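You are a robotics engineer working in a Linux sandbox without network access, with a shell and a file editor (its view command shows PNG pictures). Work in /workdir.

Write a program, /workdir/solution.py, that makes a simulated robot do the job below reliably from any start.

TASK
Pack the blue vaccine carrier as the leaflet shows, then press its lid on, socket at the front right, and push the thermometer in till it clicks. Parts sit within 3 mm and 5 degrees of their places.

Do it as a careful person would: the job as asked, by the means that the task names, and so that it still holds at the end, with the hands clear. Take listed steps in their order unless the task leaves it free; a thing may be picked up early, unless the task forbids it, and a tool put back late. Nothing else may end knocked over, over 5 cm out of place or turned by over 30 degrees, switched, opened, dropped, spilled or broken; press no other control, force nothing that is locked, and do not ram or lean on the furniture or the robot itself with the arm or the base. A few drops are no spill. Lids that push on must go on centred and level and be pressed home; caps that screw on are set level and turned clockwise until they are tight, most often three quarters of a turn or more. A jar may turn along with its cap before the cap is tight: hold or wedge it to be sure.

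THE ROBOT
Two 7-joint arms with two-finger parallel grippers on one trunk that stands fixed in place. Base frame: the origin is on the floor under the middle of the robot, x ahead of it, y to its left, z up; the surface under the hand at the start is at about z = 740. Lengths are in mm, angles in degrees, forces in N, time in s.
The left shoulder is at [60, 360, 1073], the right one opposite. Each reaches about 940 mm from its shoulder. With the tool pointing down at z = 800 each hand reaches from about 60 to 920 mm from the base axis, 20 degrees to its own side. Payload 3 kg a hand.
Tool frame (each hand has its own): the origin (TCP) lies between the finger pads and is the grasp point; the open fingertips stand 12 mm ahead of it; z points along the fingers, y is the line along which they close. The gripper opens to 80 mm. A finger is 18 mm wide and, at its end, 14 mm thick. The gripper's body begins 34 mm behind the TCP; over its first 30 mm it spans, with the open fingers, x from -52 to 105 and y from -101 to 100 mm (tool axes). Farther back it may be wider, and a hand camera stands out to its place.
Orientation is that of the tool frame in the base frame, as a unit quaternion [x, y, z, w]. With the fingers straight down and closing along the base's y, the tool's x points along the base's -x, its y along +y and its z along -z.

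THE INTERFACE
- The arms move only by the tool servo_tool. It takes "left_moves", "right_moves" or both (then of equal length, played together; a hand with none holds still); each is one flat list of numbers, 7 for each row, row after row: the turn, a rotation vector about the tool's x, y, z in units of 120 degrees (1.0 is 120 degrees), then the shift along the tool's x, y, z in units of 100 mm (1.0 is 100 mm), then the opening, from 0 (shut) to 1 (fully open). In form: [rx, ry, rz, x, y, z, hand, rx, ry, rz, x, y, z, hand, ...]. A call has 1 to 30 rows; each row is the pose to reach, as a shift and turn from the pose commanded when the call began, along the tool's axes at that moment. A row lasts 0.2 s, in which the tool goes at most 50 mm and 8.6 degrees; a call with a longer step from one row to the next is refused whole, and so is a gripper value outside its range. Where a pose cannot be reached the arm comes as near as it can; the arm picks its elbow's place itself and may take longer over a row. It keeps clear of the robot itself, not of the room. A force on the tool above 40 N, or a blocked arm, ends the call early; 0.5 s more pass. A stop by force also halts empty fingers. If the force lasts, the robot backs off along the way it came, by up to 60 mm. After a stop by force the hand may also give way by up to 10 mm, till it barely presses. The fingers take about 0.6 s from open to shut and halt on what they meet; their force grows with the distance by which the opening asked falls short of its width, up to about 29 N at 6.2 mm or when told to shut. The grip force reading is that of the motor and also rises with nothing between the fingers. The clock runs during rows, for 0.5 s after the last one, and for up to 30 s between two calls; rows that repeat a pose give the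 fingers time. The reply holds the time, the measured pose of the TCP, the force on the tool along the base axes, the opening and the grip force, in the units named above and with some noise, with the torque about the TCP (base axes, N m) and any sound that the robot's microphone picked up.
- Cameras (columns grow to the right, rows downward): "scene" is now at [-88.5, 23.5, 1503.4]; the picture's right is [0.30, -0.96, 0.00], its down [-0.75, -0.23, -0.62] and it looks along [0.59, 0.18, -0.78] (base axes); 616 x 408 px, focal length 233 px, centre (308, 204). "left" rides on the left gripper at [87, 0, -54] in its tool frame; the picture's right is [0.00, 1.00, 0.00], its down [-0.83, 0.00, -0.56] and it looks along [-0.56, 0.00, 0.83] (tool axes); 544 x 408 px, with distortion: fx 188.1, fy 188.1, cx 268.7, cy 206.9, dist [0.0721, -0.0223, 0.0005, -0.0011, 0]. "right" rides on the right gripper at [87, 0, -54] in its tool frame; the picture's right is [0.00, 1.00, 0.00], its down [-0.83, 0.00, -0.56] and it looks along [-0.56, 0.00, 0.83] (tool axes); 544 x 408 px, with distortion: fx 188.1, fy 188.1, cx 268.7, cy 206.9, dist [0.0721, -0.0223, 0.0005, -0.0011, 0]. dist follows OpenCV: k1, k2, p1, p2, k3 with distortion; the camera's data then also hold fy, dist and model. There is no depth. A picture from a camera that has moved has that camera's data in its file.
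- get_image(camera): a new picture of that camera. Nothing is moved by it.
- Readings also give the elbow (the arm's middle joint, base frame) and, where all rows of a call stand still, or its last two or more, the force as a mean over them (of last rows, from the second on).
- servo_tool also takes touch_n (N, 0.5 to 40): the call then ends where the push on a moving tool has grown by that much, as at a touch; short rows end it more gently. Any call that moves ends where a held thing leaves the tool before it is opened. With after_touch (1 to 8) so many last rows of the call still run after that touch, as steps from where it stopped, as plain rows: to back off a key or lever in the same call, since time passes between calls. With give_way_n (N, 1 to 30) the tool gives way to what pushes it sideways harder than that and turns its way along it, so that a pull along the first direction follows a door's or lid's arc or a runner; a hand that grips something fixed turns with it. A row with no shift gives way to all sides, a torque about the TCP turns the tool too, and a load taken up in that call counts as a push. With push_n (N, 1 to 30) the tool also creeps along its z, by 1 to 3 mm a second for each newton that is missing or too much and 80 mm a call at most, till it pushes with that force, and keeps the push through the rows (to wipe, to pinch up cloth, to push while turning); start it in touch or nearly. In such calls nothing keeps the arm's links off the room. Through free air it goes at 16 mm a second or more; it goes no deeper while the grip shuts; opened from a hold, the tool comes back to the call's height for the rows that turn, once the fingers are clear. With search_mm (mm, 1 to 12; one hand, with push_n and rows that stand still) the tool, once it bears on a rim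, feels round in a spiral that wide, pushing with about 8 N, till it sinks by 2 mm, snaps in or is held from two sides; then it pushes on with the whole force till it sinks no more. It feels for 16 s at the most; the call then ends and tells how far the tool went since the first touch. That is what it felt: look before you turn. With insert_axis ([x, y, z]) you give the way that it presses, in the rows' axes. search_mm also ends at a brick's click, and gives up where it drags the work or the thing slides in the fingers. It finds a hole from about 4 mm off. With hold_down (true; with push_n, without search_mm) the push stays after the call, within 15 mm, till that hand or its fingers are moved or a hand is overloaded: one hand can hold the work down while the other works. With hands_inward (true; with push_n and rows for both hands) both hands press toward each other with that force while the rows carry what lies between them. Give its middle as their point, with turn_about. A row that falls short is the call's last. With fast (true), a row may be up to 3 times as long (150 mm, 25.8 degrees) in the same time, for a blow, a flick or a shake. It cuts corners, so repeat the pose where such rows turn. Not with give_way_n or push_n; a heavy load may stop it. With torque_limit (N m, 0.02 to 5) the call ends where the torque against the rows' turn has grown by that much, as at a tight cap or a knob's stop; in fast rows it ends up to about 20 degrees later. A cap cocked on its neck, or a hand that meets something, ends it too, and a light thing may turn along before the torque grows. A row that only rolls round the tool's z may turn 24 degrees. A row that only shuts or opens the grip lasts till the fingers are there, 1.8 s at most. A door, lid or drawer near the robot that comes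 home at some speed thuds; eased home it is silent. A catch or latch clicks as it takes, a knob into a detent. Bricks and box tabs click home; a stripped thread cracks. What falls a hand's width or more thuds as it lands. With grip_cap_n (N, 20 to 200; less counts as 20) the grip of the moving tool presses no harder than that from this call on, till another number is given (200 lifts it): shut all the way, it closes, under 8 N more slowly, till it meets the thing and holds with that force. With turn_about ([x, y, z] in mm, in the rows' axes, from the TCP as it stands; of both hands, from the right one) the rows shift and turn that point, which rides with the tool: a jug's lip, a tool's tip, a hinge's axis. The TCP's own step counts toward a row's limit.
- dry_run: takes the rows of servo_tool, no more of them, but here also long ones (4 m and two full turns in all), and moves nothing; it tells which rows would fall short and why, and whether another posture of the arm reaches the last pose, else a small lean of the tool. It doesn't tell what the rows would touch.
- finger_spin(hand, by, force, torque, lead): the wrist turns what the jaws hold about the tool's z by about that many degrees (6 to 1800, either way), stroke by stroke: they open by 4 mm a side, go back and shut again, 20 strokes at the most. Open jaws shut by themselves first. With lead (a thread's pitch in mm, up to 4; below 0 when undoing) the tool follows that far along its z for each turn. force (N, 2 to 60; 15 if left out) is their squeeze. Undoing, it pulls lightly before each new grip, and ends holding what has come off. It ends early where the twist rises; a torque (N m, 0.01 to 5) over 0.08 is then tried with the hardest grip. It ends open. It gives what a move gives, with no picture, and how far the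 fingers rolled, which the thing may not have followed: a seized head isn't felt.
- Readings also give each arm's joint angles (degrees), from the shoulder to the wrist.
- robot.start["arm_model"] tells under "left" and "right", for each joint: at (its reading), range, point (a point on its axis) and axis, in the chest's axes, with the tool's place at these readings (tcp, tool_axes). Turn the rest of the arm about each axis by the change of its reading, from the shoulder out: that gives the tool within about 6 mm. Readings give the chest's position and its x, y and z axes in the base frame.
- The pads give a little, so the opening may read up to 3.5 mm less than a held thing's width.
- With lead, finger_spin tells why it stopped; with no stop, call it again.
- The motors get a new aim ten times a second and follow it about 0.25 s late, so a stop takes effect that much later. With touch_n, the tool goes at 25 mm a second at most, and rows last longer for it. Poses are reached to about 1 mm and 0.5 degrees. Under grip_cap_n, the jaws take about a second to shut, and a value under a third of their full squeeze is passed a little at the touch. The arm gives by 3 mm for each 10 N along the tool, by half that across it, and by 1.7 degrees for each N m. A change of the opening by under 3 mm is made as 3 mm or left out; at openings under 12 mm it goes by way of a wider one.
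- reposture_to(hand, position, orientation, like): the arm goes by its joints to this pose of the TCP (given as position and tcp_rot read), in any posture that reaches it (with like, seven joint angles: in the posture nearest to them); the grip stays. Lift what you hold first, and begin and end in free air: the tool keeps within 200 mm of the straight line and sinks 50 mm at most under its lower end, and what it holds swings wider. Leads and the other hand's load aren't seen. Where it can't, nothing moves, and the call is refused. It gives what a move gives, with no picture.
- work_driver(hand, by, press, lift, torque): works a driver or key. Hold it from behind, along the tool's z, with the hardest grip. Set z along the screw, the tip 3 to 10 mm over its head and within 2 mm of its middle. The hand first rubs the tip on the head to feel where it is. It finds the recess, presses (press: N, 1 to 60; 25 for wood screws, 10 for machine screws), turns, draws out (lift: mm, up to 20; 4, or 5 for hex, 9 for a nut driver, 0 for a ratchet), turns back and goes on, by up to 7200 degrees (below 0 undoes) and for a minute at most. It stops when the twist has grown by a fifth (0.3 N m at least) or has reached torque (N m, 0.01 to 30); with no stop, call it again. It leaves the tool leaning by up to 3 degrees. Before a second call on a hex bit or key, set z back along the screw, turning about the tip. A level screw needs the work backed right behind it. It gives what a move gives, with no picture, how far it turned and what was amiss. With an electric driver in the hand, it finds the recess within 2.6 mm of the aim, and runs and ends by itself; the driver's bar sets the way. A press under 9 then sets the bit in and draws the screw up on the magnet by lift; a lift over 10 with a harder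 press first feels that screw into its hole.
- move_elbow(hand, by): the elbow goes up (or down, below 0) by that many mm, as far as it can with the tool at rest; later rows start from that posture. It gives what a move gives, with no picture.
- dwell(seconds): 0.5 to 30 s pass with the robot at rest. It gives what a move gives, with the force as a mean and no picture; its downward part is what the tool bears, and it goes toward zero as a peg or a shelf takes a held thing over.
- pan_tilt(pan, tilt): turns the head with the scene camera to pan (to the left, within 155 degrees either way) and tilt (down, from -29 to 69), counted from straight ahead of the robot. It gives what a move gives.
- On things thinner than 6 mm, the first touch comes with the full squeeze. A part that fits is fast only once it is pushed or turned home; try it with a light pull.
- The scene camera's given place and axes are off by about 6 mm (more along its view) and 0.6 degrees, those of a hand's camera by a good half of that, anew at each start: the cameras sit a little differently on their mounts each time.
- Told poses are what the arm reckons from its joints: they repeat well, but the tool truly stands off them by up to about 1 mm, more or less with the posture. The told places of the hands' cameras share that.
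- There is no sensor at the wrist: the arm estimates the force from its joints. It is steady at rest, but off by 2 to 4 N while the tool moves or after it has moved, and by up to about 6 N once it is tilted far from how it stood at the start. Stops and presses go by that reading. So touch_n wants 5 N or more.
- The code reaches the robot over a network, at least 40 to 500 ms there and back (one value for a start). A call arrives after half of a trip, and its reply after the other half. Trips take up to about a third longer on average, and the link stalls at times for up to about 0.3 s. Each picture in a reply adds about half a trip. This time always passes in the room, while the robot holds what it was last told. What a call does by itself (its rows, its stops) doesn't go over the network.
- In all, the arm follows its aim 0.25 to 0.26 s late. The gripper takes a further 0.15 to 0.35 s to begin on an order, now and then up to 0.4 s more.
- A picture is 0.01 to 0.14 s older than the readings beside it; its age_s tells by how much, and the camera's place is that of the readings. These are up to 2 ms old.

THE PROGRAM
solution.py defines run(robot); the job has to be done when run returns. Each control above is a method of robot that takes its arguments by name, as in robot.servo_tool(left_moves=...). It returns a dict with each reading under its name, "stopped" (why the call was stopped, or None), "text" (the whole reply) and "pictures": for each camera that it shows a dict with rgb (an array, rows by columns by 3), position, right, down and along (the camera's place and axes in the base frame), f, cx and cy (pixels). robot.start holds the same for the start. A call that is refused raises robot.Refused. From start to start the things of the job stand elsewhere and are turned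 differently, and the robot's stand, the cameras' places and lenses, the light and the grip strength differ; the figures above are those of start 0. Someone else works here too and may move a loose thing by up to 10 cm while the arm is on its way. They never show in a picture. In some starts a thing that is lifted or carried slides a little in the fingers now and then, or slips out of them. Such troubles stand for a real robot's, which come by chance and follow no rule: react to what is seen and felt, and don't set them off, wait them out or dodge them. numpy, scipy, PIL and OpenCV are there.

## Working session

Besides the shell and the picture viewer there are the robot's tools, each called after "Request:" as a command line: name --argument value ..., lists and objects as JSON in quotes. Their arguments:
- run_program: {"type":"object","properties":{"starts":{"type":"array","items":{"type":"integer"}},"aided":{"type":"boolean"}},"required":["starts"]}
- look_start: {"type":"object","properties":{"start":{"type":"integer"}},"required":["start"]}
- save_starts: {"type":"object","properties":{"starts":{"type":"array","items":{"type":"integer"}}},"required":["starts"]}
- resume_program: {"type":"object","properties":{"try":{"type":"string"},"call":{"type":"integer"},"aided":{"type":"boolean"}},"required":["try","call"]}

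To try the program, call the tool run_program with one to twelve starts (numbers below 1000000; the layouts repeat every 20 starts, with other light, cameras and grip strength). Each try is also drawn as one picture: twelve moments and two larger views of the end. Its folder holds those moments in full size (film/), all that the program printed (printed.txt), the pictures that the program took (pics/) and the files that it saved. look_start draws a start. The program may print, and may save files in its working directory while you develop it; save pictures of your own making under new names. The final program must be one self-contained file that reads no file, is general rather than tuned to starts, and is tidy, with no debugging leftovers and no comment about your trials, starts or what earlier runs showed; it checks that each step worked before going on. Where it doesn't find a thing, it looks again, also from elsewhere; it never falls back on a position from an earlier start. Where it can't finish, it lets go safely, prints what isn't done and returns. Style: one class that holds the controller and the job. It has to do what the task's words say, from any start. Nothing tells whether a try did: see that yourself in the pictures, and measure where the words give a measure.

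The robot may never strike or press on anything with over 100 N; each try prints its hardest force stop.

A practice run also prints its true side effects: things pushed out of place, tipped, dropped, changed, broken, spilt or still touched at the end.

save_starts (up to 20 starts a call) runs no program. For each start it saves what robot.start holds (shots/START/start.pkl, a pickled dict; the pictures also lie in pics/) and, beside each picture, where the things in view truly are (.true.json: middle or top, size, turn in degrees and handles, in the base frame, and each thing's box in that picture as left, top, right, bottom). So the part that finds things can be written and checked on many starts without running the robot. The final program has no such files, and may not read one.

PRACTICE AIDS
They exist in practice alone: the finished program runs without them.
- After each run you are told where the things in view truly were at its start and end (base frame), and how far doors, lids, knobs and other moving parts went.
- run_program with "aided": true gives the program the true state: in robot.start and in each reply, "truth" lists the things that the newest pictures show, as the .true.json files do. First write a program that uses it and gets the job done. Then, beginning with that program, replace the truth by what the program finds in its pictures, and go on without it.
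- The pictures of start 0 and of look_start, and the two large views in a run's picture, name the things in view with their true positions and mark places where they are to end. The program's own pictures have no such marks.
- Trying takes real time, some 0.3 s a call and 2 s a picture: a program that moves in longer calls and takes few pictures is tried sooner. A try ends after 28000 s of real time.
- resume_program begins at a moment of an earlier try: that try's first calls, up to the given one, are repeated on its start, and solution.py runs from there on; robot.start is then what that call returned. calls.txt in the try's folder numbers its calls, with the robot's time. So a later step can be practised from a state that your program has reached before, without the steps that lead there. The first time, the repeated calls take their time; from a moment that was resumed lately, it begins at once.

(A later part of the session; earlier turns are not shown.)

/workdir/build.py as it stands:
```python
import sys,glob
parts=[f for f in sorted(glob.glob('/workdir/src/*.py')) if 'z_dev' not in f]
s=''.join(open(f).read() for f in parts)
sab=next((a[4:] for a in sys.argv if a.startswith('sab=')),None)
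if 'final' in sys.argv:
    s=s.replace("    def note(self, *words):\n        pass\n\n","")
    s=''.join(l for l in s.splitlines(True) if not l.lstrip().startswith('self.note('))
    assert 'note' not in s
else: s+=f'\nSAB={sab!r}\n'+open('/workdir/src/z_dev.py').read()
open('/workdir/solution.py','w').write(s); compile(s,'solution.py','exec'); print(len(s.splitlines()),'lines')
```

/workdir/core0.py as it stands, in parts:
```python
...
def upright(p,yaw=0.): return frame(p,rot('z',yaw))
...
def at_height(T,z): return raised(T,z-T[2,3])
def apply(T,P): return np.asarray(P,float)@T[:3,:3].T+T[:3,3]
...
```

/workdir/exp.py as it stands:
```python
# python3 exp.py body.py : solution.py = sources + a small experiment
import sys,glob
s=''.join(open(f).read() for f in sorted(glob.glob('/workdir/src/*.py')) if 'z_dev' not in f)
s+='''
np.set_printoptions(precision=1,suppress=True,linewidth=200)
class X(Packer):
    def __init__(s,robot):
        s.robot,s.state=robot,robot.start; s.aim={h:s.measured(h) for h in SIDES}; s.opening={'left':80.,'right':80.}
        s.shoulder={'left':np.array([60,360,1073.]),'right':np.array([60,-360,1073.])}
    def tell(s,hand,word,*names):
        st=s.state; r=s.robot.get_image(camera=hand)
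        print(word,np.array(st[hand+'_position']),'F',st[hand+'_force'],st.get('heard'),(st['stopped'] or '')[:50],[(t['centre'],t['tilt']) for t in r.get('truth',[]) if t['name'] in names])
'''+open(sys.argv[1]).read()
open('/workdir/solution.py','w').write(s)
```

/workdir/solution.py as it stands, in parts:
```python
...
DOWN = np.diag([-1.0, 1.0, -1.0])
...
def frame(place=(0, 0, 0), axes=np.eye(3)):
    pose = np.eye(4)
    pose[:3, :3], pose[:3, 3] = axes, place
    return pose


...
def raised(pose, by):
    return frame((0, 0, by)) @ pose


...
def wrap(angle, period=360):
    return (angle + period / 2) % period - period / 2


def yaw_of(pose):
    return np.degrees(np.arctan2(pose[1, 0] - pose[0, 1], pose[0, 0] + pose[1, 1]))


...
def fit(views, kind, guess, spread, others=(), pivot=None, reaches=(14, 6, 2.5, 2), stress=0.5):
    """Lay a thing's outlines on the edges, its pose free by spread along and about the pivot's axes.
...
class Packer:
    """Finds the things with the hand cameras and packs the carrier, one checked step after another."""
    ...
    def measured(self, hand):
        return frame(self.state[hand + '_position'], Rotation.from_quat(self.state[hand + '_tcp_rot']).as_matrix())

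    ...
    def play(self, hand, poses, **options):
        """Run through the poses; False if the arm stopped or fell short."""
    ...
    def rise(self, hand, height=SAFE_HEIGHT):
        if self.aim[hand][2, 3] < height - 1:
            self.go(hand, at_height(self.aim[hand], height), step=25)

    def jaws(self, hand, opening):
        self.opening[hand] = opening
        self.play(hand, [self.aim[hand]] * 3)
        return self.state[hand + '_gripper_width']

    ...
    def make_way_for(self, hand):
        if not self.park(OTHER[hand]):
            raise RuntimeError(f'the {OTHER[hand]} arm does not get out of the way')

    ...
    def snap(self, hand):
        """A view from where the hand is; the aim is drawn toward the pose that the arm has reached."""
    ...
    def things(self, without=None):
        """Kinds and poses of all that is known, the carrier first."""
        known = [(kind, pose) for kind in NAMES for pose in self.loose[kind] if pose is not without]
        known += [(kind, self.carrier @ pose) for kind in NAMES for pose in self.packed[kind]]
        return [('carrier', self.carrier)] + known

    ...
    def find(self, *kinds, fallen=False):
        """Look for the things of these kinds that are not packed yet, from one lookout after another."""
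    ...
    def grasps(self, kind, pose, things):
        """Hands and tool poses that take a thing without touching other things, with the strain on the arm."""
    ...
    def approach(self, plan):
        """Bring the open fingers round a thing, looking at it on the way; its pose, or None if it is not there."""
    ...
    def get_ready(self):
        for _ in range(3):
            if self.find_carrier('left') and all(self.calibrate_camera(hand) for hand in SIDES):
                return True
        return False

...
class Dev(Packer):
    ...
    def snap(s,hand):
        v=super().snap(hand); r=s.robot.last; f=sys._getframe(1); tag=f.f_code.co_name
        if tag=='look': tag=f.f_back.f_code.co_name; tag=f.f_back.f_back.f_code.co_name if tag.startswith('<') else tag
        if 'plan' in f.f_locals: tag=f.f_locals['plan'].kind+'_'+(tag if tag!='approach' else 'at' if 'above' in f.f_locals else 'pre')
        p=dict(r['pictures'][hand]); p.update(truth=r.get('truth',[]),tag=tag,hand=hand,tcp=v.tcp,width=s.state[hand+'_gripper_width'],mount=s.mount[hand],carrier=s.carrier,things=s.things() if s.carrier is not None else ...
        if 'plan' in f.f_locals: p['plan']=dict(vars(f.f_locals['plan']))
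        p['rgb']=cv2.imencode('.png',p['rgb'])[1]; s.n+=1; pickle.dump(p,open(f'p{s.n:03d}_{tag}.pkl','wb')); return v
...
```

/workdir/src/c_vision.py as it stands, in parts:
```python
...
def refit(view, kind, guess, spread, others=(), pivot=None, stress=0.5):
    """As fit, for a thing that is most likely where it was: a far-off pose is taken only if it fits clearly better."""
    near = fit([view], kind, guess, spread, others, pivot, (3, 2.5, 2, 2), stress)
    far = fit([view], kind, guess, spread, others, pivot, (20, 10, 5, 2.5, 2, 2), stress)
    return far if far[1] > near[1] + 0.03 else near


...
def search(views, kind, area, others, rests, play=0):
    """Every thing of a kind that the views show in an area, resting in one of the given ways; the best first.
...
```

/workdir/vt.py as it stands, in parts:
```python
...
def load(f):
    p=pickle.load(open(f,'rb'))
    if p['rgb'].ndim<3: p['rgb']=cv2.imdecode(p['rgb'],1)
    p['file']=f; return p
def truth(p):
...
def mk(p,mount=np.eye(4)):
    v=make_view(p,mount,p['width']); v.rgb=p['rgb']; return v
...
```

```bash
cd /workdir; cat > /tmp/m.py <<'EOF'
import glob,re,numpy as np
R=[];H=[]
for f in sorted(glob.glob('/workdir/runs/0*/log.txt')):
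    for l in open(f):
        if 'RELEASE' in l:
            m=re.search(r'tool \[(.*?)\] z (\S+) tilt (\S+) tcp z (\S+)',l)
            if m: R.append((f[14:27],*map(float,m.group(1).split()),float(m.group(2)),float(m.group(3)),float(m.group(4))))
        if ' held vial' in l:
            b=re.findall(r'\[([^\[\]]*)\]',l); H.append((f[14:27],l.split()[0],[float(x) for x in b[-2].split()],[float(x) for x in b[-1].split()]))
a=np.array([r[1:] for r in R]); print(len(a),'mean',a.mean(0).round(2),'sd',a.std(0).round(2))
print('radial',np.percentile(np.hypot(a[:,0],a[:,1]),[50,75,90,95,99,100]).round(2))
for r in R:
    if np.hypot(r[1],r[2])>1.4 or r[5]>1 or abs(r[6]-r[4]-31)>1.6 or 'start70' in r[0]: print(r)
h=np.array([x[2]+x[3] for x in H]); print(len(h),h.std(0).round(2))
for x in H:
    if np.abs(x[2]).max()>1.5 or np.abs(x[3][:2]).max()>1.8: print(x)
EOF
python3 /tmp/m.py; grep -n -E "vial" runs/021_start70/log.txt | sed -n 1,40p | cut -c1-170
```

```text
200 mean [ 5.1400e+00 -3.1200e+00  3.0000e-01  8.1124e+02  3.0700e+00  8.4287e+02] sd [29.2  38.23 20.73  9.65 15.1   5.51]
radial [  0.85   1.17   1.48   2.09 257.82 369.37]
('010_start12/l', 1.3, 0.7, 0.0, 813.0, 1.0, 843.5)
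('010_start13/l', 0.1, -0.2, 0.0, 809.0, 0.0, 843.7)
('010_start7/lo', 1.0, -1.0, 0.0, 813.0, 1.0, 845.1)
('010_start8/lo', 1.8, 0.2, 0.0, 813.0, 0.0, 843.7)
('011_start0/lo', 1.0, 1.3, -0.0, 813.0, 0.0, 843.6)
('011_start16/l', 1.6, 0.7, 0.0, 813.0, 0.0, 843.8)
('014_start22/l', 0.9, -1.1, 0.0, 813.0, 0.0, 843.3)
('014_start23/l', 1.1, 0.9, 0.0, 813.0, 1.0, 843.2)
('014_start23/l', 0.9, -1.1, -0.0, 812.0, 1.0, 842.9)
('014_start23/l', 2.0, 1.0, 0.0, 813.0, 1.0, 843.5)
('014_start24/l', 2.0, 0.6, 0.0, 813.0, 1.0, 844.2)
('014_start25/l', -1.0, -0.0, -0.0, 811.0, 0.0, 845.4)
('014_start26/l', -0.6, -1.4, -0.0, 813.0, 0.0, 844.2)
('014_start27/l', -2.0, 1.9, -0.0, 811.0, 1.0, 844.3)
('015_start42/l', 203.2, -157.1, -141.7, 759.0, 83.0, 812.4)
('015_start42/l', 187.3, 83.3, -131.1, 756.0, 90.0, 812.2)
('015_start45/l', 106.1, -353.8, 74.2, 756.0, 90.0, 810.9)
('015_start45/l', 219.8, 94.5, 154.0, 756.0, 90.0, 812.1)
('015_start48/l', 46.8, -351.0, -32.0, 756.0, 90.0, 812.4)
('015_start48/l', 193.9, 72.2, 135.8, 756.0, 90.0, 810.8)
('019_start28/l', 1.7, -0.0, 0.0, 814.0, 0.0, 846.0)
('019_start29/l', 0.7, -1.3, -0.0, 813.0, 1.0, 843.1)
('019_start30/l', -1.9, -0.9, -0.0, 810.0, 0.0, 844.9)
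('019_start31/l', 0.8, -1.2, 0.0, 813.0, 0.0, 843.6)
('019_start32/l', 0.8, -0.2, 0.0, 813.0, 1.0, 842.3)
('019_start36/l', -0.4, -1.4, 0.0, 813.0, 0.0, 843.6)
('019_start36/l', -0.3, 0.2, -0.0, 813.0, 0.0, 842.3)
('021_start62/l', 1.1, 1.9, 0.0, 813.0, 1.0, 844.5)
('021_start62/l', 1.7, -0.3, 0.0, 813.0, 1.0, 844.1)
('021_start63/l', 1.0, -1.0, 0.0, 813.0, 1.0, 844.0)
('021_start64/l', -0.1, -1.5, 0.0, 813.0, 1.0, 843.4)
('021_start65/l', 1.0, 1.0, 0.0, 813.0, 1.0, 844.4)
('021_start67/l', 0.8, 1.2, 0.0, 813.0, 0.0, 843.2)
('021_start70/l', 0.9, 0.1, 0.0, 813.0, 0.0, 844.4)
('021_start71/l', 1.7, -0.3, 0.0, 813.0, 0.0, 843.5)
501 [0.57 0.29 0.16 0.18 0.47 0.  ]
('008_start3/lo', '[302]', [1.6, -0.2, -0.2], [0.1, 0.9, 0.0])
('009_start6/lo', '[416]', [-3.9, 0.2, 0.1], [-0.2, -3.7, 0.0])
('009_start6/lo', '[500]', [-3.5, 0.5, 0.2], [-0.5, -3.4, -0.0])
('009_start6/lo', '[509]', [-3.0, -0.1, -0.1], [-0.0, -2.9, 0.0])
('009_start6/lo', '[519]', [-2.7, -0.5, -0.8], [0.4, -2.3, -0.0])
('009_start6/lo', '[596]', [-2.5, 0.1, 0.0], [-0.1, -2.5, 0.0])
('009_start6/lo', '[696]', [-2.9, 0.2, 0.1], [-0.2, -2.7, 0.0])
('009_start6/lo', '[704]', [-2.6, 0.4, 0.0], [-0.3, -2.6, -0.0])
('009_start6/lo', '[804]', [-2.7, 0.1, -0.0], [-0.2, -2.7, 0.0])
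('009_start6/lo', '[889]', [-2.1, -0.0, 0.1], [0.2, -2.1, -0.0])
('009_start6/lo', '[898]', [-1.8, -0.1, -0.1], [0.1, -1.9, -0.0])
('009_start8/lo', '[226]', [1.6, -0.8, -0.1], [0.6, 1.1, -0.0])
('009_start8/lo', '[255]', [1.8, -0.0, -0.0], [-0.2, 1.0, 0.0])
('019_start30/l', '[374]', [1.9, 0.1, 1.2], [-0.1, 0.2, 0.0])
('021_start70/l', '[407]', [1.7, 0.0, 0.7], [-0.0, 0.6, 0.0])
66:[233] p31 search vial [(([ 454., -163.]), 0, 0.69), (([ 553., -227.]), 0, 0.63), (([ 597., -220.]), 0, 0.54), (([ 450., -256.]), 0, 0.47)]
80:[272] p35 plan vial right 5.38 21.5 True [ 450.4 -255.8  745.2]
81:[278] p36 above vial 0.64 err[-0.7 -0.   1.1] yaw 0.0 tilt 0/0
82:[283] p37 close vial 0.52 err[0.4 0.  0. ] yaw 0.0 tilt 0/0 [ 1.   0.4 -1. ]
84:[295] p38 held vial 0.49 err[ 0.8 -0.1  0.3] yaw 0.0 tilt 1/0 [-0.7  0.3 -0.2] [-0.2 -0.4 -0. ]
91:[307] p39 held vial 0.6 err[ 1.2 -0.4 -0. ] yaw 0.0 tilt 1/0 [-0.3  0.1 -0.3] [-0.1 -0.1  0. ]
97:[313] p40 check vial 0.03 err[-43.4  -1.4  -9.4] yaw 0.0 tilt 0/29 [-0.   1.2  0. ] [ 0. -0. -0.]
98:[313] p40 check vial 0.05 err[-43.5  50.2  -9.4] yaw 0.0 tilt 0/29 [-0.4  0.7  0.1] [ 0.  0. -0.]
99:[313] p40 check vial 0.07 err[ 7.9 -2.1 -9.5] yaw 0.0 tilt 0/29 [-0.7  0.7 -0.1] [ 0.  0. -0.]
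100:[313] p40 check vial 0.08 err[ 8.3 49.6 -9.5] yaw 0.0 tilt 0/29 [-0.7  0.4 -0. ] [ 0.  0. -0.]
102:[318] p41 check vial 0.02 err[-42.9  -3.2  -9.5] yaw 0.0 tilt 0/29 [ 0.5 -0.8 -0. ] [-0. -0.  0.]
103:[318] p41 check vial 0.06 err[-43.7  50.3  -9.4] yaw 0.0 tilt 0/29 [-0.6  0.7  0.1] [-0.  0.  0.]
104:[318] p41 check vial 0.06 err[ 8.7 -2.5 -9.4] yaw 0.0 tilt 0/29 [0.1 0.2 0. ] [0. 0. 0.]
105:[318] p41 check vial 0.03 err[ 9.2 49.3 -9.4] yaw 0.0 tilt 0/29 [ 0.3 -0.   0. ] [-0. -0.  0.]
106:[325] p43 search vial []
107:[332] p45 there? vial 0.12 err[ 9.3 -6.6 10.1] yaw 0.0 tilt 2/29
108:[332] p45 there? vial 0.12 err[10.  -5.7 31.6] yaw 0.0 tilt 3/29
109:[332] p45 search vial []
110:[351] p45 plan vial right 5.38 21.5 True [ 596.9 -219.8  744.6]
111:[358] p46 above vial 0.62 err[ 0.1 -0.7  0.5] yaw 0.0 tilt 0/0
112:[362] p47 close vial 0.59 err[ 0.7 -0.6  0. ] yaw 0.0 tilt 0/0 [ 1.2 -0.4 -0.5]
114:[372] p48 held vial 0.51 err[ 1.  -0.9 -0.1] yaw 0.0 tilt 0/0 [-0.6 -0.2 -0.2] [ 0.  -0.4  0. ]
118:[383] p49 held vial 0.52 err[ 1.1 -1.  -0.6] yaw 0.0 tilt 0/1 [ 0.4  0.  -0.1] [-0.   0.3 -0. ]
122:[393] p50 held vial 0.49 err[ 1.3 -0.2 -0.2] yaw 0.0 tilt 1/2 [ 0.9  0.1 -0.1] [-0.   0.7 -0. ]
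126:[407] p51 held vial 0.57 err[ 0.3 -0.9  1. ] yaw 0.0 tilt 1/2 [1.7 0.  0.7] [-0.   0.6  0. ]
129:[428] p53 search vial [(([ 553., -227.]), 0, 0.77), (([ 599., -219.]), 0, 0.67)]
130:[438] p55 there? vial 0.0 err[-1.3 -0.6  0. ] yaw 0.0 tilt 0/0
131:[438] p55 there? vial 0.0 err[-0.2 -0.9  8. ] yaw 0.0 tilt 1/0
132:[438] p55 search vial [(([ 553., -227.]), 0, 0.74), (([ 598., -220.]), 0, 0.68)]
133:[438] p55 plan vial right 5.38 21.5 True [ 598.4 -219.6  744.2]
134:[448] p56 above vial 0.65 err[-0.1 -0.5  0.1] yaw 0.0 tilt 0/0
135:[452] p57 close vial 0.57 err[ 0.2 -0.6  0. ] yaw 0.0 tilt 0/0 [-0.2 -0.1  0. ]
137:[463] p58 held vial 0.52 err[ 1.1  0.1 -0.4] yaw 0.0 tilt 1/1 [-0.7 -0.5 -0.3] [ 0.2 -0.3  0. ]
141:[474] p59 held vial 0.51 err[ 1.5 -0.3  0.4] yaw 0.0 tilt 1/2 [ 0.6 -0.  -0.2] [ 0.   0.5 -0. ]
145:[485] p60 held vial 0.54 err[ 1.1 -0.3 -0.1] yaw 0.0 tilt 1/2 [ 0.6 -0.  -0.1] [ 0.   0.5 -0. ]
149:[499] p61 held vial 0.61 err[ 1.1 -0.6  0.2] yaw 0.0 tilt 1/2 [ 0.6 -0.1 -0.1] [0.1 0.5 0. ]
152:[520] p63 search vial [(([ 554., -227.]), 0, 0.79), (([ 598., -219.]), 0, 0.69)]
153:[530] p65 there? vial 0.0 err[ 1.2 -0.6  0. ] yaw 0.0 tilt 0/0
154:[530] p65 there? vial 0.36 err[-1.8 -1.3 13.8] yaw 0.0 tilt 7/0
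155:[530] p65 search vial [(([ 554., -227.]), 0, 0.77), (([ 598., -220.]), 0, 0.71)]
```

```bash
cd /workdir && for f in runs/0{10,11,14,19,21}_*/log.txt; do awk -v f=$f '/ plan /{k=$4} /left the tool/ && /EVENT/{print f,k,$1,$NF}' $f; done | awk '{print $2}' | sort | uniq -c; ls -d runs/0{10,11,14,19,21}_* | wc -l; grep -n -B12 -A6 "RELEASE" runs/021_start70/log.txt | sed -n 1,80p | cut -c1-170
```

```text
      1 foam
      1 lid
     13 pack
      1 vial
50
83-[286] p37 gripped 20.1
84-[295] p38 held vial 0.49 err[ 0.8 -0.1  0.3] yaw 0.0 tilt 1/0 [-0.7  0.3 -0.2] [-0.2 -0.4 -0. ]
85-[295] p38 follow carrier 0.71 [0.1 0.4 0.1]
86-[295] p38 cups rack 0.68 err[ 0.4 -0.5 -0.5] yaw -0.1 tilt 0/0 [ 0.8 -0.1 -0.1]
87-[303] p38 settle [-1.  -0.4 -0. ]
88-[304] p38 settle [-1.  -0.4 -0. ]
89-[305] p38 settle [-0.2  1.1 -0. ]
90-[307] p38 settle [ 0.1  0.1 -0. ]
91-[307] p39 held vial 0.6 err[ 1.2 -0.4 -0. ] yaw 0.0 tilt 1/0 [-0.3  0.1 -0.3] [-0.1 -0.1  0. ]
92-[307] p39 cups rack 0.49 err[ 0.9 -0.3 -0.5] yaw -0.1 tilt 0/0 [0.5 0.2 0. ]
93-[307] p39 settle [ 0.3  0.2 -0. ]
94-[307] p39 let go True None
95:[307] p39 RELEASE tool [0.9 0.1 0. ] z 813.0 tilt 0 tcp z 844.4 yaw 0
96-[313] p40 follow carrier 0.68 [-1.1 -0.3  0. ]
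97-[313] p40 check vial 0.03 err[-43.4  -1.4  -9.4] yaw 0.0 tilt 0/29 [-0.   1.2  0. ] [ 0. -0. -0.]
98-[313] p40 check vial 0.05 err[-43.5  50.2  -9.4] yaw 0.0 tilt 0/29 [-0.4  0.7  0.1] [ 0.  0. -0.]
99-[313] p40 check vial 0.07 err[ 7.9 -2.1 -9.5] yaw 0.0 tilt 0/29 [-0.7  0.7 -0.1] [ 0.  0. -0.]
100-[313] p40 check vial 0.08 err[ 8.3 49.6 -9.5] yaw 0.0 tilt 0/29 [-0.7  0.4 -0. ] [ 0.  0. -0.]
101-[318] p41 follow carrier 0.76 [-0.   0.1  0. ]
```

```bash
cd /workdir && cat > e_kick.py <<'EOF'
def run(robot):
    s=Packer(robot); s.get_ready(); s.find('rack','vial','foam','dial')
    hand='right'; s.make_way_for(hand); s.left_end=600
    best=None
    for pose in s.loose['vial']:
        for h,pick,strain in s.grasps('vial',pose,s.things(pose)):
            c=strain+abs(wrap(yaw_of(pick@frame(axes=DOWN))))/90
            if h==hand and (best is None or c<best[0]): best=(c,pose,pick)
    _,pose,pick=best
    plan=SimpleNamespace(kind='vial',hand=hand,pose=pose,held=inv(pick)@pose)
    pose=s.approach(plan); R=s.aim[hand][:3,:3].copy(); out=open('kick.txt','w'); rng=np.random.default_rng(1)
    for i in range(120):
        h,op=[(55,31),(55,24),(57.3,31),(57.3,24)][i%4]
        dx=rng.uniform(-1.5,1.5)
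        at=frame(pose[:3,3]+(0,0,h+3)+R[:,0]*dx,R)
        s.opening[hand]=31; s.play(hand,[at]*3); w=s.jaws(hand,0); s.play(hand,[raised(at,2.5)]*3); tcp=s.measured(hand)
        w2=s.jaws(hand,op)
        v=s.snap(hand); new,q=fit([v],'vial',pose,(3,3,0,0,0,0),reaches=(20,10,5,2.5,2,2))
        d=(new-pose)[:3,3]@R; y=(new-tcp)[:3,3]@R[:,1]
        print(h,op,round(dx,2),round(d[0],2),round(y,2),round(q,2),w,w2,file=out,flush=True)
        if q<0.25: print('lost',i); break
        pose=new
    s.rise(hand)
EOF
python3 exp.py e_kick.py && python3 -c "compile(open('solution.py').read(),'s','exec')"
```

```text
(no output)
```

Request:
run_program --starts '[70,6,61,62,63,64]' --aided true

```text
start 70: the program ran to its end; ended at 877 s after 637 calls; force stops 0; side effects: none; picture: runs/022_start70/film.png
truly, at the start (base frame, mm): insulated carrier middle [601.0, 161.0, 808.0], turned -90.0 degrees; ice pack middle [449.0, 510.0, 787.0], turned -88.0 degrees; ice pack middle [455.0, 370.0, 787.0], turned -88.0 degrees; ice pack middle [551.0, 326.0, 787.0], turned 2.0 degrees; ice pack middle [679.0, 331.0, 787.0], turned 2.0 degrees; vial rack middle [457.0, -54.0, 785.0], turned -84.0 degrees; vaccine vial middle [451.0, -256.0, 771.0], turned -149.0 degrees; vaccine vial middle [554.0, -227.0, 771.0], turned -89.0 degrees; vaccine vial middle [597.0, -219.0, 771.0], turned -4.0 degrees; vaccine vial middle [455.0, -163.0, 771.0], turned 123.0 degrees; foam pad middle [625.0, -108.0, 760.0], turned 8.0 degrees; carrier lid middle [618.0, 478.0, 776.0], turned -88.0 degrees; dial thermometer middle [656.0, -224.0, 760.0], turned -84.0 degrees; vial tray middle [561.0, -129.0, 750.0], turned -84.0 degrees; ice pack tray middle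 [574.0, 440.0, 746.0], turned -88.0 degrees
truly, at the end (base frame, mm): insulated carrier middle [601.0, 161.0, 808.0], turned -90.0 degrees; ice pack middle [449.0, 510.0, 787.0], turned -88.0 degrees; ice pack middle [455.0, 370.0, 787.0], turned -88.0 degrees; ice pack middle [551.0, 326.0, 787.0], turned 2.0 degrees; ice pack middle [679.0, 331.0, 787.0], turned 2.0 degrees; vial rack middle [457.0, -54.0, 785.0], turned -84.0 degrees; vaccine vial middle [451.0, -256.0, 771.0], turned -149.0 degrees; vaccine vial middle [559.0, -255.0, 771.0], turned -84.0 degrees; vaccine vial middle [597.0, -219.0, 771.0], turned -4.0 degrees; vaccine vial middle [455.0, -163.0, 771.0], turned 123.0 degrees; foam pad middle [625.0, -108.0, 760.0], turned 8.0 degrees; carrier lid middle [618.0, 478.0, 776.0], turned -88.0 degrees; dial thermometer middle [656.0, -224.0, 760.0], turned -84.0 degrees; vial tray middle [561.0, -129.0, 750.0], turned -84.0 degrees; ice pack tray middle [574.0, 440.0, 746.0], turned -88.0 degrees

start 6: the program ran to its end; ended at 728 s after 636 calls; force stops 0; side effects: none; picture: runs/022_start6/film.png
truly, at the start (base frame, mm): insulated carrier middle [499.0, 83.0, 808.0], turned -89.0 degrees; ice pack middle [342.0, 479.0, 787.0], turned -95.0 degrees; ice pack middle [330.0, 340.0, 787.0], turned -95.0 degrees; ice pack middle [420.0, 284.0, 787.0], turned -5.0 degrees; ice pack middle [547.0, 273.0, 787.0], turned -5.0 degrees; vial rack middle [378.0, -113.0, 785.0], turned -94.0 degrees; vaccine vial middle [414.0, -226.0, 771.0], turned -94.0 degrees; vaccine vial middle [496.0, -308.0, 771.0], turned -175.0 degrees; vaccine vial middle [373.0, -187.0, 771.0], turned -111.0 degrees; vaccine vial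 middle [386.0, -271.0, 771.0], turned -137.0 degrees; foam pad middle [532.0, -160.0, 760.0], turned -94.0 degrees; carrier lid middle [505.0, 426.0, 776.0], turned -95.0 degrees; dial thermometer middle [569.0, -286.0, 758.0], turned 117.0 degrees; vaccine carrier leaflet middle [865.0, 215.0, 873.0], turned -94.0 degrees; vial tray middle [466.0, -205.0, 750.0], turned -94.0 degrees
truly, at the end (base frame, mm): insulated carrier middle [499.0, 83.0, 808.0], turned -89.0 degrees; ice pack middle [342.0, 479.0, 787.0], turned -95.0 degrees; ice pack middle [330.0, 340.0, 787.0], turned -95.0 degrees; ice pack middle [420.0, 284.0, 787.0], turned -5.0 degrees; ice pack middle [547.0, 273.0, 787.0], turned -5.0 degrees; vial rack middle [378.0, -113.0, 785.0], turned -94.0 degrees; vaccine vial middle [414.0, -226.0, 771.0], turned -94.0 degrees; vaccine vial middle [496.0, -308.0, 771.0], turned -175.0 degrees; vaccine vial middle [373.0, -187.0, 771.0], turned -111.0 degrees; vaccine vial middle [394.0, -281.0, 771.0], turned -139.0 degrees; foam pad middle [532.0, -160.0, 760.0], turned -94.0 degrees; carrier lid middle [505.0, 426.0, 776.0], turned -95.0 degrees; dial thermometer middle [569.0, -286.0, 758.0], turned 117.0 degrees; vial tray middle [466.0, -205.0, 750.0], turned -94.0 degrees; ice pack tray middle [457.0, 394.0, 746.0], turned -95.0 degrees

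start 61: the program ran to its end; ended at 958 s after 637 calls; force stops 0; side effects: none; picture: runs/022_start61/film.png
truly, at the start (base frame, mm): insulated carrier middle [509.0, 146.0, 808.0], turned -92.0 degrees; ice pack middle [334.0, 521.0, 787.0], turned -95.0 degrees; ice pack middle [322.0, 381.0, 787.0], turned -95.0 degrees; ice pack middle [411.0, 326.0, 787.0], turned -5.0 degrees; ice pack middle [539.0, 315.0, 787.0], turned -5.0 degrees; vial rack middle [363.0, -55.0, 785.0], turned -90.0 degrees; vaccine vial middle [328.0, -170.0, 771.0], turned -166.0 degrees; vaccine vial middle [479.0, -239.0, 771.0], turned 62.0 degrees; vaccine vial middle [340.0, -225.0, 771.0], turned 58.0 degrees; vaccine vial middle [602.0, -237.0, 771.0], turned -54.0 degrees; foam pad middle [520.0, -90.0, 760.0], turned -90.0 degrees; carrier lid middle [497.0, 468.0, 776.0], turned -95.0 degrees; dial thermometer middle [543.0, -245.0, 760.0], turned -90.0 degrees; vaccine carrier leaflet middle [829.0, 253.0, 873.0], turned -71.0 degrees; ice pack tray middle [449.0, 436.0, 746.0], turned -95.0 degrees; vial tray middle [458.0, -140.0, 750.0], turned -90.0 degrees
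truly, at the end (base frame, mm): insulated carrier middle [509.0, 146.0, 808.0], turned -92.0 degrees; ice pack middle [334.0, 521.0, 787.0], turned -95.0 degrees; ice pack middle [322.0, 381.0, 787.0], turned -95.0 degrees; ice pack middle [411.0, 326.0, 787.0], turned -5.0 degrees; ice pack middle [539.0, 315.0, 787.0], turned -5.0 degrees; vial rack middle [363.0, -55.0, 785.0], turned -90.0 degrees; vaccine vial middle [328.0, -170.0, 771.0], turned -166.0 degrees; vaccine vial middle [479.0, -234.0, 771.0], turned 57.0 degrees; vaccine vial middle [340.0, -225.0, 771.0], turned 58.0 degrees; vaccine vial middle [602.0, -237.0, 771.0], turned -54.0 degrees; foam pad middle [520.0, -90.0, 760.0], turned -90.0 degrees; carrier lid middle [497.0, 468.0, 776.0], turned -95.0 degrees; dial thermometer middle [543.0, -245.0, 760.0], turned -90.0 degrees; vial tray middle [458.0, -140.0, 750.0], turned -90.0 degrees; ice pack tray middle [449.0, 436.0, 746.0], turned -95.0 degrees

start 62: the program ran to its end; ended at 807 s after 637 calls; force stops 0; side effects: none; picture: runs/022_start62/film.png
truly, at the start (base frame, mm): insulated carrier middle [588.0, 131.0, 808.0], turned -89.0 degrees; ice pack middle [413.0, 539.0, 787.0], turned -77.0 degrees; ice pack middle [413.0, 386.0, 787.0], turned -94.0 degrees; ice pack middle [504.0, 333.0, 787.0], turned -4.0 degrees; ice pack middle [631.0, 325.0, 787.0], turned -4.0 degrees; vial rack middle [463.0, -55.0, 785.0], turned -90.0 degrees; vaccine vial middle [515.0, -190.0, 771.0], turned -149.0 degrees; vaccine vial middle [587.0, -223.0, 771.0], turned 46.0 degrees; vaccine vial middle [451.0, -189.0, 771.0], turned -7.0 degrees; vaccine vial middle [417.0, -139.0, 771.0], turned 179.0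 degrees; foam pad middle [634.0, -79.0, 760.0], turned 89.0 degrees; carrier lid middle [586.0, 477.0, 776.0], turned -94.0 degrees; dial thermometer middle [643.0, -245.0, 760.0], turned -90.0 degrees; vial tray middle [558.0, -140.0, 750.0], turned -90.0 degrees; ice pack tray middle [539.0, 444.0, 746.0], turned -94.0 degrees
truly, at the end (base frame, mm): insulated carrier middle [588.0, 131.0, 808.0], turned -89.0 degrees; ice pack middle [413.0, 539.0, 787.0], turned -77.0 degrees; ice pack middle [413.0, 386.0, 787.0], turned -94.0 degrees; ice pack middle [504.0, 333.0, 787.0], turned -4.0 degrees; ice pack middle [631.0, 325.0, 787.0], turned -4.0 degrees; vial rack middle [463.0, -55.0, 785.0], turned -90.0 degrees; vaccine vial middle [515.0, -190.0, 771.0], turned -149.0 degrees; vaccine vial middle [587.0, -223.0, 771.0], turned 46.0 degrees; vaccine vial middle [451.0, -189.0, 771.0], turned -7.0 degrees; vaccine vial middle [414.0, -154.0, 771.0], turned -174.0 degrees; foam pad middle [634.0, -79.0, 760.0], turned 89.0 degrees; carrier lid middle [586.0, 477.0, 776.0], turned -94.0 degrees; dial thermometer middle [643.0, -245.0, 760.0], turned -90.0 degrees; vial tray middle [558.0, -140.0, 750.0], turned -90.0 degrees; ice pack tray middle [539.0, 444.0, 746.0], turned -94.0 degrees

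start 63: the program ran to its end; ended at 971 s after 637 calls; force stops 0; side effects: none; picture: runs/022_start63/film.png
truly, at the start (base frame, mm): insulated carrier middle [691.0, 187.0, 808.0], turned -87.0 degrees; ice pack middle [498.0, 590.0, 787.0], turned -92.0 degrees; ice pack middle [493.0, 450.0, 787.0], turned -92.0 degrees; ice pack middle [585.0, 399.0, 787.0], turned -2.0 degrees; ice pack middle [713.0, 394.0, 787.0], turned -2.0 degrees; vial rack middle [513.0, -5.0, 785.0], turned -90.0 degrees; vaccine vial middle [745.0, -174.0, 771.0], turned 180.0 degrees; vaccine vial middle [597.0, -181.0, 771.0], turned -86.0 degrees; vaccine vial middle [473.0, -75.0, 771.0], turned 2.0 degrees; vaccine vial middle [477.0, -216.0, 771.0], turned 110.0 degrees; foam pad middle [670.0, -40.0, 760.0], turned -90.0 degrees; carrier lid middle [663.0, 545.0, 776.0], turned -92.0 degrees; dial thermometer middle [693.0, -195.0, 760.0], turned -90.0 degrees; vial tray middle [608.0, -90.0, 750.0], turned -90.0 degrees; ice pack tray middle [617.0, 510.0, 746.0], turned -92.0 degrees
truly, at the end (base frame, mm): insulated carrier middle [691.0, 187.0, 808.0], turned -87.0 degrees; ice pack middle [498.0, 590.0, 787.0], turned -92.0 degrees; ice pack middle [493.0, 450.0, 787.0], turned -92.0 degrees; ice pack middle [585.0, 399.0, 787.0], turned -2.0 degrees; ice pack middle [713.0, 394.0, 787.0], turned -2.0 degrees; vial rack middle [513.0, -5.0, 785.0], turned -90.0 degrees; vaccine vial middle [742.0, -177.0, 771.0], turned -174.0 degrees; vaccine vial middle [597.0, -181.0, 771.0], turned -86.0 degrees; vaccine vial middle [473.0, -75.0, 771.0], turned 2.0 degrees; vaccine vial middle [477.0, -216.0, 771.0], turned 110.0 degrees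; foam pad middle [670.0, -40.0, 760.0], turned -90.0 degrees; carrier lid middle [663.0, 545.0, 776.0], turned -92.0 degrees; dial thermometer middle [693.0, -195.0, 760.0], turned -90.0 degrees; vial tray middle [608.0, -90.0, 750.0], turned -90.0 degrees; ice pack tray middle [617.0, 510.0, 746.0], turned -92.0 degrees

start 64: the program ran to its end; ended at 812 s after 637 calls; force stops 0; side effects: none; picture: runs/022_start64/film.png
truly, at the start (base frame, mm): insulated carrier middle [492.0, 212.0, 808.0], turned -103.0 degrees; ice pack middle [344.0, 610.0, 787.0], turned -92.0 degrees; ice pack middle [339.0, 470.0, 787.0], turned -92.0 degrees; ice pack middle [431.0, 419.0, 787.0], turned -2.0 degrees; ice pack middle [559.0, 414.0, 787.0], turned -2.0 degrees; vial rack middle [359.0, 0.0, 785.0], turned -90.0 degrees; vaccine vial middle [345.0, -103.0, 771.0], turned 76.0 degrees; vaccine vial middle [480.0, -147.0, 771.0], turned -117.0 degrees; vaccine vial middle [395.0, -175.0, 771.0], turned 72.0 degrees; vaccine vial middle [450.0, -199.0, 771.0], turned 112.0 degrees; foam pad middle [527.0, -23.0, 760.0], turned 2.0 degrees; carrier lid middle [509.0, 565.0, 776.0], turned -92.0 degrees; dial thermometer middle [539.0, -190.0, 760.0], turned -90.0 degrees; vial tray middle [454.0, -85.0, 750.0], turned -90.0 degrees; ice pack tray middle [463.0, 530.0, 746.0], turned -92.0 degrees; vaccine carrier leaflet middle [841.0, 270.0, 873.0], turned -77.0 degrees
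truly, at the end (base frame, mm): insulated carrier middle [492.0, 212.0, 808.0], turned -103.0 degrees; ice pack middle [344.0, 610.0, 787.0], turned -92.0 degrees; ice pack middle [339.0, 470.0, 787.0], turned -92.0 degrees; ice pack middle [431.0, 419.0, 787.0], turned -2.0 degrees; ice pack middle [559.0, 414.0, 787.0], turned -2.0 degrees; vial rack middle [359.0, 0.0, 785.0], turned -90.0 degrees; vaccine vial middle [345.0, -103.0, 771.0], turned 76.0 degrees; vaccine vial middle [480.0, -147.0, 771.0], turned -117.0 degrees; vaccine vial middle [396.0, -205.0, 771.0], turned 77.0 degrees; vaccine vial middle [450.0, -199.0, 771.0], turned 112.0 degrees; foam pad middle [527.0, -23.0, 760.0], turned 2.0 degrees; carrier lid middle [509.0, 565.0, 776.0], turned -92.0 degrees; dial thermometer middle [539.0, -190.0, 760.0], turned -90.0 degrees; vial tray middle [454.0, -85.0, 750.0], turned -90.0 degrees; ice pack tray middle [463.0, 530.0, 746.0], turned -92.0 degrees
```

```bash
cd /workdir && python3 build.py && cat > k_an.py <<'EOF'
import glob,numpy as np,sys
np.set_printoptions(precision=2,suppress=True,linewidth=170)
A=[]
for f in sorted(glob.glob(f'runs/{sys.argv[1]}_*/kick.txt')):
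    a=np.loadtxt(f); print(f,len(a),'med',np.median(a[:,3:5],0),'sd',a[:,3:5].std(0),'q',a[:,5].min()); a[:,3:5]-=np.median(a[:,3:5],0); A.append(a)
A=np.vstack(A)
for key in sorted({tuple(r[:2]) for r in A}):
    a=A[(A[:,:2]==key).all(1)]
    print(key,len(a),'x',np.percentile(abs(a[:,3]),[50,90,97,100]),'y',np.percentile(abs(a[:,4]),[50,90,97,100]),'w',a[:,6].mean().round(1),a[:,7].mean().round(1),'corr dx',np.corrcoef(a[:,2],a[:,3])[0,1].round(2))
print(A[np.hypot(A[:,3],A[:,4])>1.2])
EOF
python3 k_an.py 022
```

```text
1321 lines
runs/022_start6/kick.txt 120 med [-0.06 -0.28] sd [0.31 0.72] q 0.54
runs/022_start61/kick.txt 120 med [-0.03  0.04] sd [0.29 0.85] q 0.47
runs/022_start62/kick.txt 120 med [ 0.04 -0.14] sd [0.34 0.79] q 0.47
runs/022_start63/kick.txt 120 med [0.04 0.1 ] sd [0.32 0.99] q 0.52
runs/022_start64/kick.txt 120 med [-0.03 -0.67] sd [0.34 0.72] q 0.53
runs/022_start70/kick.txt 120 med [-0.02 -0.45] sd [0.29 0.65] q 0.55
(np.float64(55.0), np.float64(24.0)) 180 x [0.19 0.49 0.8  1.12] y [0.51 1.28 1.51 1.85] w 19.9 23.8 corr dx 0.13
(np.float64(55.0), np.float64(31.0)) 180 x [0.19 0.51 0.73 1.35] y [0.57 1.67 2.7  3.71] w 19.9 30.9 corr dx -0.1
(np.float64(57.3), np.float64(24.0)) 180 x [0.17 0.52 0.65 0.95] y [0.46 1.2  1.67 1.92] w 19.7 23.7 corr dx -0.05
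(np.float64(57.3), np.float64(31.0)) 180 x [0.18 0.56 0.92 1.04] y [0.49 1.02 1.42 1.94] w 19.7 30.7 corr dx 0.02
[[57.3  31.   -0.59 -0.    1.22  0.66 19.7  30.7 ]
 [55.   31.    1.38 -0.07 -2.71  0.55 19.8  30.7 ]
 [57.3  24.   -0.67  0.33  1.6   0.62 19.8  23.8 ]
 [57.3  24.   -1.31 -0.15  1.21  0.61 19.7  23.7 ]
 [55.   24.    0.03 -0.76  1.41  0.59 19.8  23.8 ]
 [55.   31.    1.01 -1.17  1.07  0.62 19.8  30.9 ]
 [55.   31.    0.99  0.03 -1.4   0.6  19.8  30.9 ]
 [55.   31.   -0.31 -0.21  1.41  0.62 19.8  30.9 ]
 [55.   31.   -0.37 -0.23  1.73  0.61 19.8  30.7 ]
 [55.   24.   -0.24 -0.27  1.51  0.63 19.8  23.8 ]
 [55.   31.   -0.56 -0.08 -2.26  0.58 19.5  31.5 ]
 [55.   24.   -0.23  0.21  1.51  0.56 19.5  23.5 ]
 [55.   31.    0.15 -0.4   2.88  0.58 19.7  30.9 ]
 [55.   31.   -0.51  0.21 -2.68  0.62 19.7  30.7 ]
 [55.   31.    0.75 -0.11 -1.35  0.57 19.7  30.9 ]
 [57.3  24.    1.44 -0.14  1.36  0.57 19.5  23.5 ]
 [57.3  31.    0.05  0.14 -1.43  0.6  19.5  30.7 ]
 [55.   24.    0.96  0.11 -1.5   0.47 19.7  23.7 ]
 [57.3  31.    0.55  0.17 -1.94  0.57 19.5  30.7 ]
 [57.3  31.    0.98  1.   -1.    0.57 19.5  30.7 ]
 [55.   31.   -0.37 -0.05  1.31  0.58 19.5  30.7 ]
 [57.3  24.    0.68 -0.34 -1.29  0.56 19.5  23.5 ]
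 [57.3  31.    1.1   1.04 -1.48  0.56 19.5  30.7 ]
 [55.   24.    1.35 -0.1   1.36  0.55 20.   24.  ]
 [55.   31.   -0.56  0.04  1.7   0.57 20.   31.  ]
 [57.3  24.    0.11  0.11  1.72  0.53 19.8  23.8 ]
 [55.   24.   -0.29 -1.12  0.97  0.57 20.   24.  ]
 [57.3  24.   -0.71 -0.09  1.82  0.58 19.8  23.8 ]
 [55.   24.   -0.66 -0.01  1.34  0.54 20.   24.  ]
 [55.   24.    0.67  0.84  1.07  0.56 20.   24.  ]
 [55.   24.    0.03 -0.01  1.23  0.56 20.   24.  ]
 [55.   31.   -1.06  0.61  1.94  0.56 20.   30.8 ]
 [57.3  31.    0.55  0.05  1.22  0.5  19.8  30.8 ]
 [55.   31.   -0.68  0.05  1.54  0.55 20.   31.  ]
 [55.   31.    0.92  0.23  1.2   0.58 20.   31.  ]
 [55.   24.   -0.23 -0.24  1.4   0.53 20.   24.  ]
 [55.   24.   -1.48 -0.41  1.85  0.56 19.8  23.8 ]
 [57.3  24.    0.4   0.05 -1.21  0.6  19.8  23.8 ]
 [55.   31.    0.93  0.15  3.18  0.58 19.8  30.8 ]
 [55.   24.   -0.47 -0.49  1.26  0.57 20.   24.  ]
 [55.   24.   -0.77  0.34  1.27  0.59 19.8  23.8 ]
 [57.3  24.   -1.28  0.11  1.41  0.57 19.8  23.8 ]
 [57.3  31.    0.59  0.11  1.4   0.59 19.8  30.8 ]
 [55.   31.   -0.37 -0.07  1.51  0.6  20.   31.  ]
 [55.   24.   -0.23  0.47  1.13  0.57 19.8  23.8 ]
 [55.   31.    0.15  0.01 -2.92  0.63 19.7  30.7 ]
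 [55.   24.   -1.42 -0.56 -1.38  0.59 19.7  23.6 ]
 [55.   31.    0.75  0.01 -1.83  0.59 19.8  30.7 ]
 [55.   31.   -1.02 -0.76  2.54  0.6  19.7  30.7 ]
 [57.3  31.    0.05  0.11 -1.25  0.62 19.6  30.6 ]
 [55.   31.    0.37  0.35 -2.83  0.62 19.7  30.7 ]
 [55.   24.    0.83 -0.13 -1.46  0.56 19.7  23.6 ]
 [55.   24.    1.06  0.39 -1.16  0.59 19.8  23.8 ]
 [55.   24.    0.03  0.11 -1.2   0.6  19.8  23.8 ]
 [57.3  24.    0.76 -0.52 -1.92  0.55 19.6  23.6 ]
 [55.   24.    0.96 -0.01  1.4   0.55 19.7  23.6 ]
 [55.   31.    1.07  0.33  2.32  0.59 19.7  30.7 ]
 [55.   31.    1.01  0.64  2.05  0.63 19.6  30.6 ]
 [55.   24.    1.26  0.06  1.32  0.61 19.8  23.8 ]
 [57.3  24.   -0.86  0.37 -1.54  0.61 19.6  23.6 ]
 [55.   31.    0.46  0.6   3.71  0.61 19.7  30.7 ]
 [55.   31.   -0.37  0.51 -1.52  0.6  19.7  30.7 ]
 [55.   31.   -0.56  0.18  1.61  0.67 19.9  30.8 ]
 [57.3  24.   -1.31  0.26  1.4   0.6  19.6  23.8 ]
 [55.   31.   -1.06 -0.08  1.67  0.61 19.6  30.8 ]
 [55.   31.    1.07 -0.12 -1.73  0.58 19.9  30.8 ]
 [57.3  31.    0.27  0.99 -0.78  0.65 19.6  30.4 ]
 [57.3  24.   -1.43 -0.12  1.46  0.61 19.6  23.4 ]
 [55.   31.    0.52 -0.24 -1.56  0.59 19.6  30.8 ]
 [57.3  24.    1.16 -0.84 -1.55  0.65 19.6  23.8 ]
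 [55.   31.    0.99 -0.11  1.23  0.61 19.9  31.1 ]
 [57.3  24.   -1.01 -0.35  1.76  0.59 19.6  23.8 ]
 [55.   24.   -1.48  0.2   1.19  0.6  19.9  24.1 ]
 [55.   31.    0.46 -1.35  1.9   0.61 19.9  31.1 ]
 [57.3  24.    0.4  -0.95  1.52  0.58 19.6  23.8 ]
 [55.   31.   -0.73  0.01  1.81  0.63 19.6  30.8 ]
 [55.   24.   -0.23  0.18  1.4   0.63 20.1  23.9 ]
 [55.   31.    1.38 -0.05  1.57  0.63 20.1  31.2 ]
 [57.3  31.    0.12 -0.93  1.35  0.64 19.8  30.8 ]
 [55.   24.    0.83 -0.07  1.73  0.63 20.1  23.9 ]
 [55.   24.    1.06  0.2   1.22  0.61 20.1  23.9 ]
 [55.   24.    0.96  0.14  1.41  0.61 20.1  23.9 ]
 [57.3  24.    0.86 -0.23  1.36  0.63 19.8  23.9 ]
 [55.   24.    1.08 -0.33  1.51  0.59 20.1  23.9 ]
 [57.3  24.    0.66  0.09  1.71  0.63 19.8  23.9 ]
 [55.   24.   -0.65 -0.09  1.59  0.63 20.1  23.9 ]
 [57.3  31.    0.98 -0.16  1.45  0.65 19.8  30.8 ]
 [57.3  31.    0.57  0.    1.66  0.64 19.8  30.8 ]
 [57.3  31.   -0.71 -0.32  1.77  0.64 19.8  30.8 ]
 [55.   31.    0.46 -0.38  1.39  0.58 20.1  31.2 ]
 [57.3  24.    0.4  -0.26  1.78  0.63 19.8  23.9 ]
 [55.   24.   -0.47 -0.13  1.84  0.59 20.1  23.9 ]
 [55.   31.    1.49 -0.52  1.24  0.56 20.1  31.2 ]]
```

```bash
cd /workdir; nproc; cat > t_vheld.py <<'EOF'
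from vt import *
from multiprocessing import Pool
PRI=[(0.7,0.4,0.5,0.4,0.8,0),(0.7,0.4,2,0.4,0.8,0),(0.4,0.3,2,0.3,0.5,0),(0.5,0.3,1.2,0.3,0.5,0),(0.7,0.3,2,0.3,0.3,0),(0.3,0.3,0.5,0.3,0.3,0)]
def one(d):
    out=[]; fs=sorted(glob.glob(d+'/p*_vial_*.pkl')); first=None
    for f in fs:
        if not f.endswith('align.pkl'): first=None; continue
        p=load(f); v=mk(p,p['mount']); pl=p['plan']
        if pl['place'] is None: continue
        ts=truth(p); vi=[t for t in ts if t[0]=='vial']; rk=[t for t in ts if t[0]=='rack']
        if not vi or not rk: continue
        c0=apply(p['tcp']@pl['held'],(0,0,27)); t=min(vi,key=lambda t:norm(t[2]['centre']-c0))
        if norm(t[2]['centre']-c0)>8 or t[2]['tilt']>3: continue
        if first is None: first=[pl['held']]*len(PRI); k=0
        else: k+=1
        R=p['tcp'][:3,:3]; res=[]
        rack,q=fit([v],'rack',at_height(p['carrier'],740)@upright((0,0,19.5)),(1,1,0,0,0,1),[x for x in p['things'] if x[0]!='rack']+[('vial',p['tcp']@pl['held'])],reaches=(4,2.5,2,2),stress=0)
        er=(rack[:3,3]-rk[0][2]['centre'])*(1,1,0)
        for i,pr in enumerate(PRI):
            pose,q=refit(v,'vial',p['tcp']@first[i],pr,[('carrier',p['carrier'])],p['tcp']); first[i]=inv(p['tcp'])@pose
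            res.append((apply(pose,(0,0,27))-t[2]['centre']-er)@R)
        slid=(t[2]['centre']-p['tcp'][:3,3])@R[:,2]-31
        out.append((f,k,slid,np.array(res),er@R))
    return out
if __name__=='__main__':
    ds=[d for r in ('010','011','014','019','021') for d in glob.glob(f'runs/{r}_*') if not d.endswith('t70')]
    o=sum(Pool(6).map(one,ds),[]); pickle.dump(o,open('vheld.pkl','wb'))
    for name,sel in (('first',[x for x in o if x[1]==0 and x[2]<1.6]),('last',[x for x in o if x[1]>0 and x[2]<1.6]),('slid',[x for x in o if x[1]>0 and x[2]>=1.6])):
        a=np.array([x[3] for x in sel]); print(name,len(a))
        for i,pr in enumerate(PRI): print('  ',pr,'mean',a[:,i].mean(0),'sd',a[:,i].std(0),'max',np.hypot(*a[:,i,:2].T).max().round(2))
    for x in o:
        if x[2]>=1.6 and x[1]>0: print(x[0],round(x[2],1),x[3][:,0],x[3][:,2])
EOF
time python3 t_vheld.py
```

```text
2
first 179
   (0.7, 0.4, 0.5, 0.4, 0.8, 0) mean [-0.71 -0.05 -0.01] sd [0.54 0.48 0.39] max 2.41
   (0.7, 0.4, 2, 0.4, 0.8, 0) mean [-0.61 -0.05 -0.1 ] sd [0.51 0.49 0.4 ] max 2.24
   (0.4, 0.3, 2, 0.3, 0.5, 0) mean [-0.6  -0.05 -0.09] sd [0.53 0.48 0.41] max 2.24
   (0.5, 0.3, 1.2, 0.3, 0.5, 0) mean [-0.61 -0.05 -0.08] sd [0.53 0.48 0.4 ] max 2.27
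   (0.7, 0.3, 2, 0.3, 0.3, 0) mean [-0.57 -0.05 -0.1 ] sd [0.52 0.48 0.4 ] max 2.22
   (0.3, 0.3, 0.5, 0.3, 0.3, 0) mean [-0.61 -0.05 -0.04] sd [0.55 0.48 0.39] max 2.27
last 179
   (0.7, 0.4, 0.5, 0.4, 0.8, 0) mean [-0.32  0.09 -0.08] sd [0.5  0.54 0.36] max 2.0
   (0.7, 0.4, 2, 0.4, 0.8, 0) mean [-0.19  0.09 -0.2 ] sd [0.47 0.54 0.38] max 1.71
   (0.4, 0.3, 2, 0.3, 0.5, 0) mean [-0.19  0.09 -0.16] sd [0.5  0.54 0.39] max 1.82
   (0.5, 0.3, 1.2, 0.3, 0.5, 0) mean [-0.19  0.09 -0.16] sd [0.49 0.54 0.38] max 1.8
   (0.7, 0.3, 2, 0.3, 0.3, 0) mean [-0.13  0.09 -0.18] sd [0.47 0.54 0.38] max 1.7
   (0.3, 0.3, 0.5, 0.3, 0.3, 0) mean [-0.2   0.09 -0.11] sd [0.52 0.54 0.38] max 1.89
slid 4
   (0.7, 0.4, 0.5, 0.4, 0.8, 0) mean [ 1.18 -0.24 -2.28] sd [1.   0.52 0.33] max 2.54
   (0.7, 0.4, 2, 0.4, 0.8, 0) mean [ 0.3  -0.24 -0.94] sd [0.56 0.52 1.12] max 1.64
   (0.4, 0.3, 2, 0.3, 0.5, 0) mean [ 0.24 -0.23 -0.85] sd [0.63 0.52 1.19] max 1.62
   (0.5, 0.3, 1.2, 0.3, 0.5, 0) mean [ 0.44 -0.23 -0.99] sd [0.47 0.52 1.1 ] max 1.61
   (0.7, 0.3, 2, 0.3, 0.3, 0) mean [ 0.41 -0.22 -0.96] sd [0.49 0.52 1.09] max 1.63
   (0.3, 0.3, 0.5, 0.3, 0.3, 0) mean [ 0.41 -0.24 -2.38] sd [0.7  0.52 0.67] max 1.6
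runs/010_start13/p044_vial_align.pkl 3.1 [-0.26 -0.02 -0.59 -0.15 -0.16 -0.71] [-2.48  0.17  0.47  0.21  0.14 -2.41]
runs/014_start25/p058_vial_align.pkl 3.7 [1.36 0.35 0.33 0.47 0.39 0.82] [-1.83 -0.9  -0.83 -0.96 -0.85 -1.3 ]
runs/014_start27/p044_vial_align.pkl 2.0 [1.07 1.19 1.17 1.16 1.18 1.14] [-2.68 -2.77 -2.76 -2.75 -2.76 -2.73]
runs/019_start30/p048_vial_align.pkl 4.0 [ 2.54 -0.31  0.04  0.3   0.23  0.39] [-2.11 -0.26 -0.3  -0.48 -0.37 -3.08]
real	0m36.325s
user	1m11.312s
sys	0m0.364s
```

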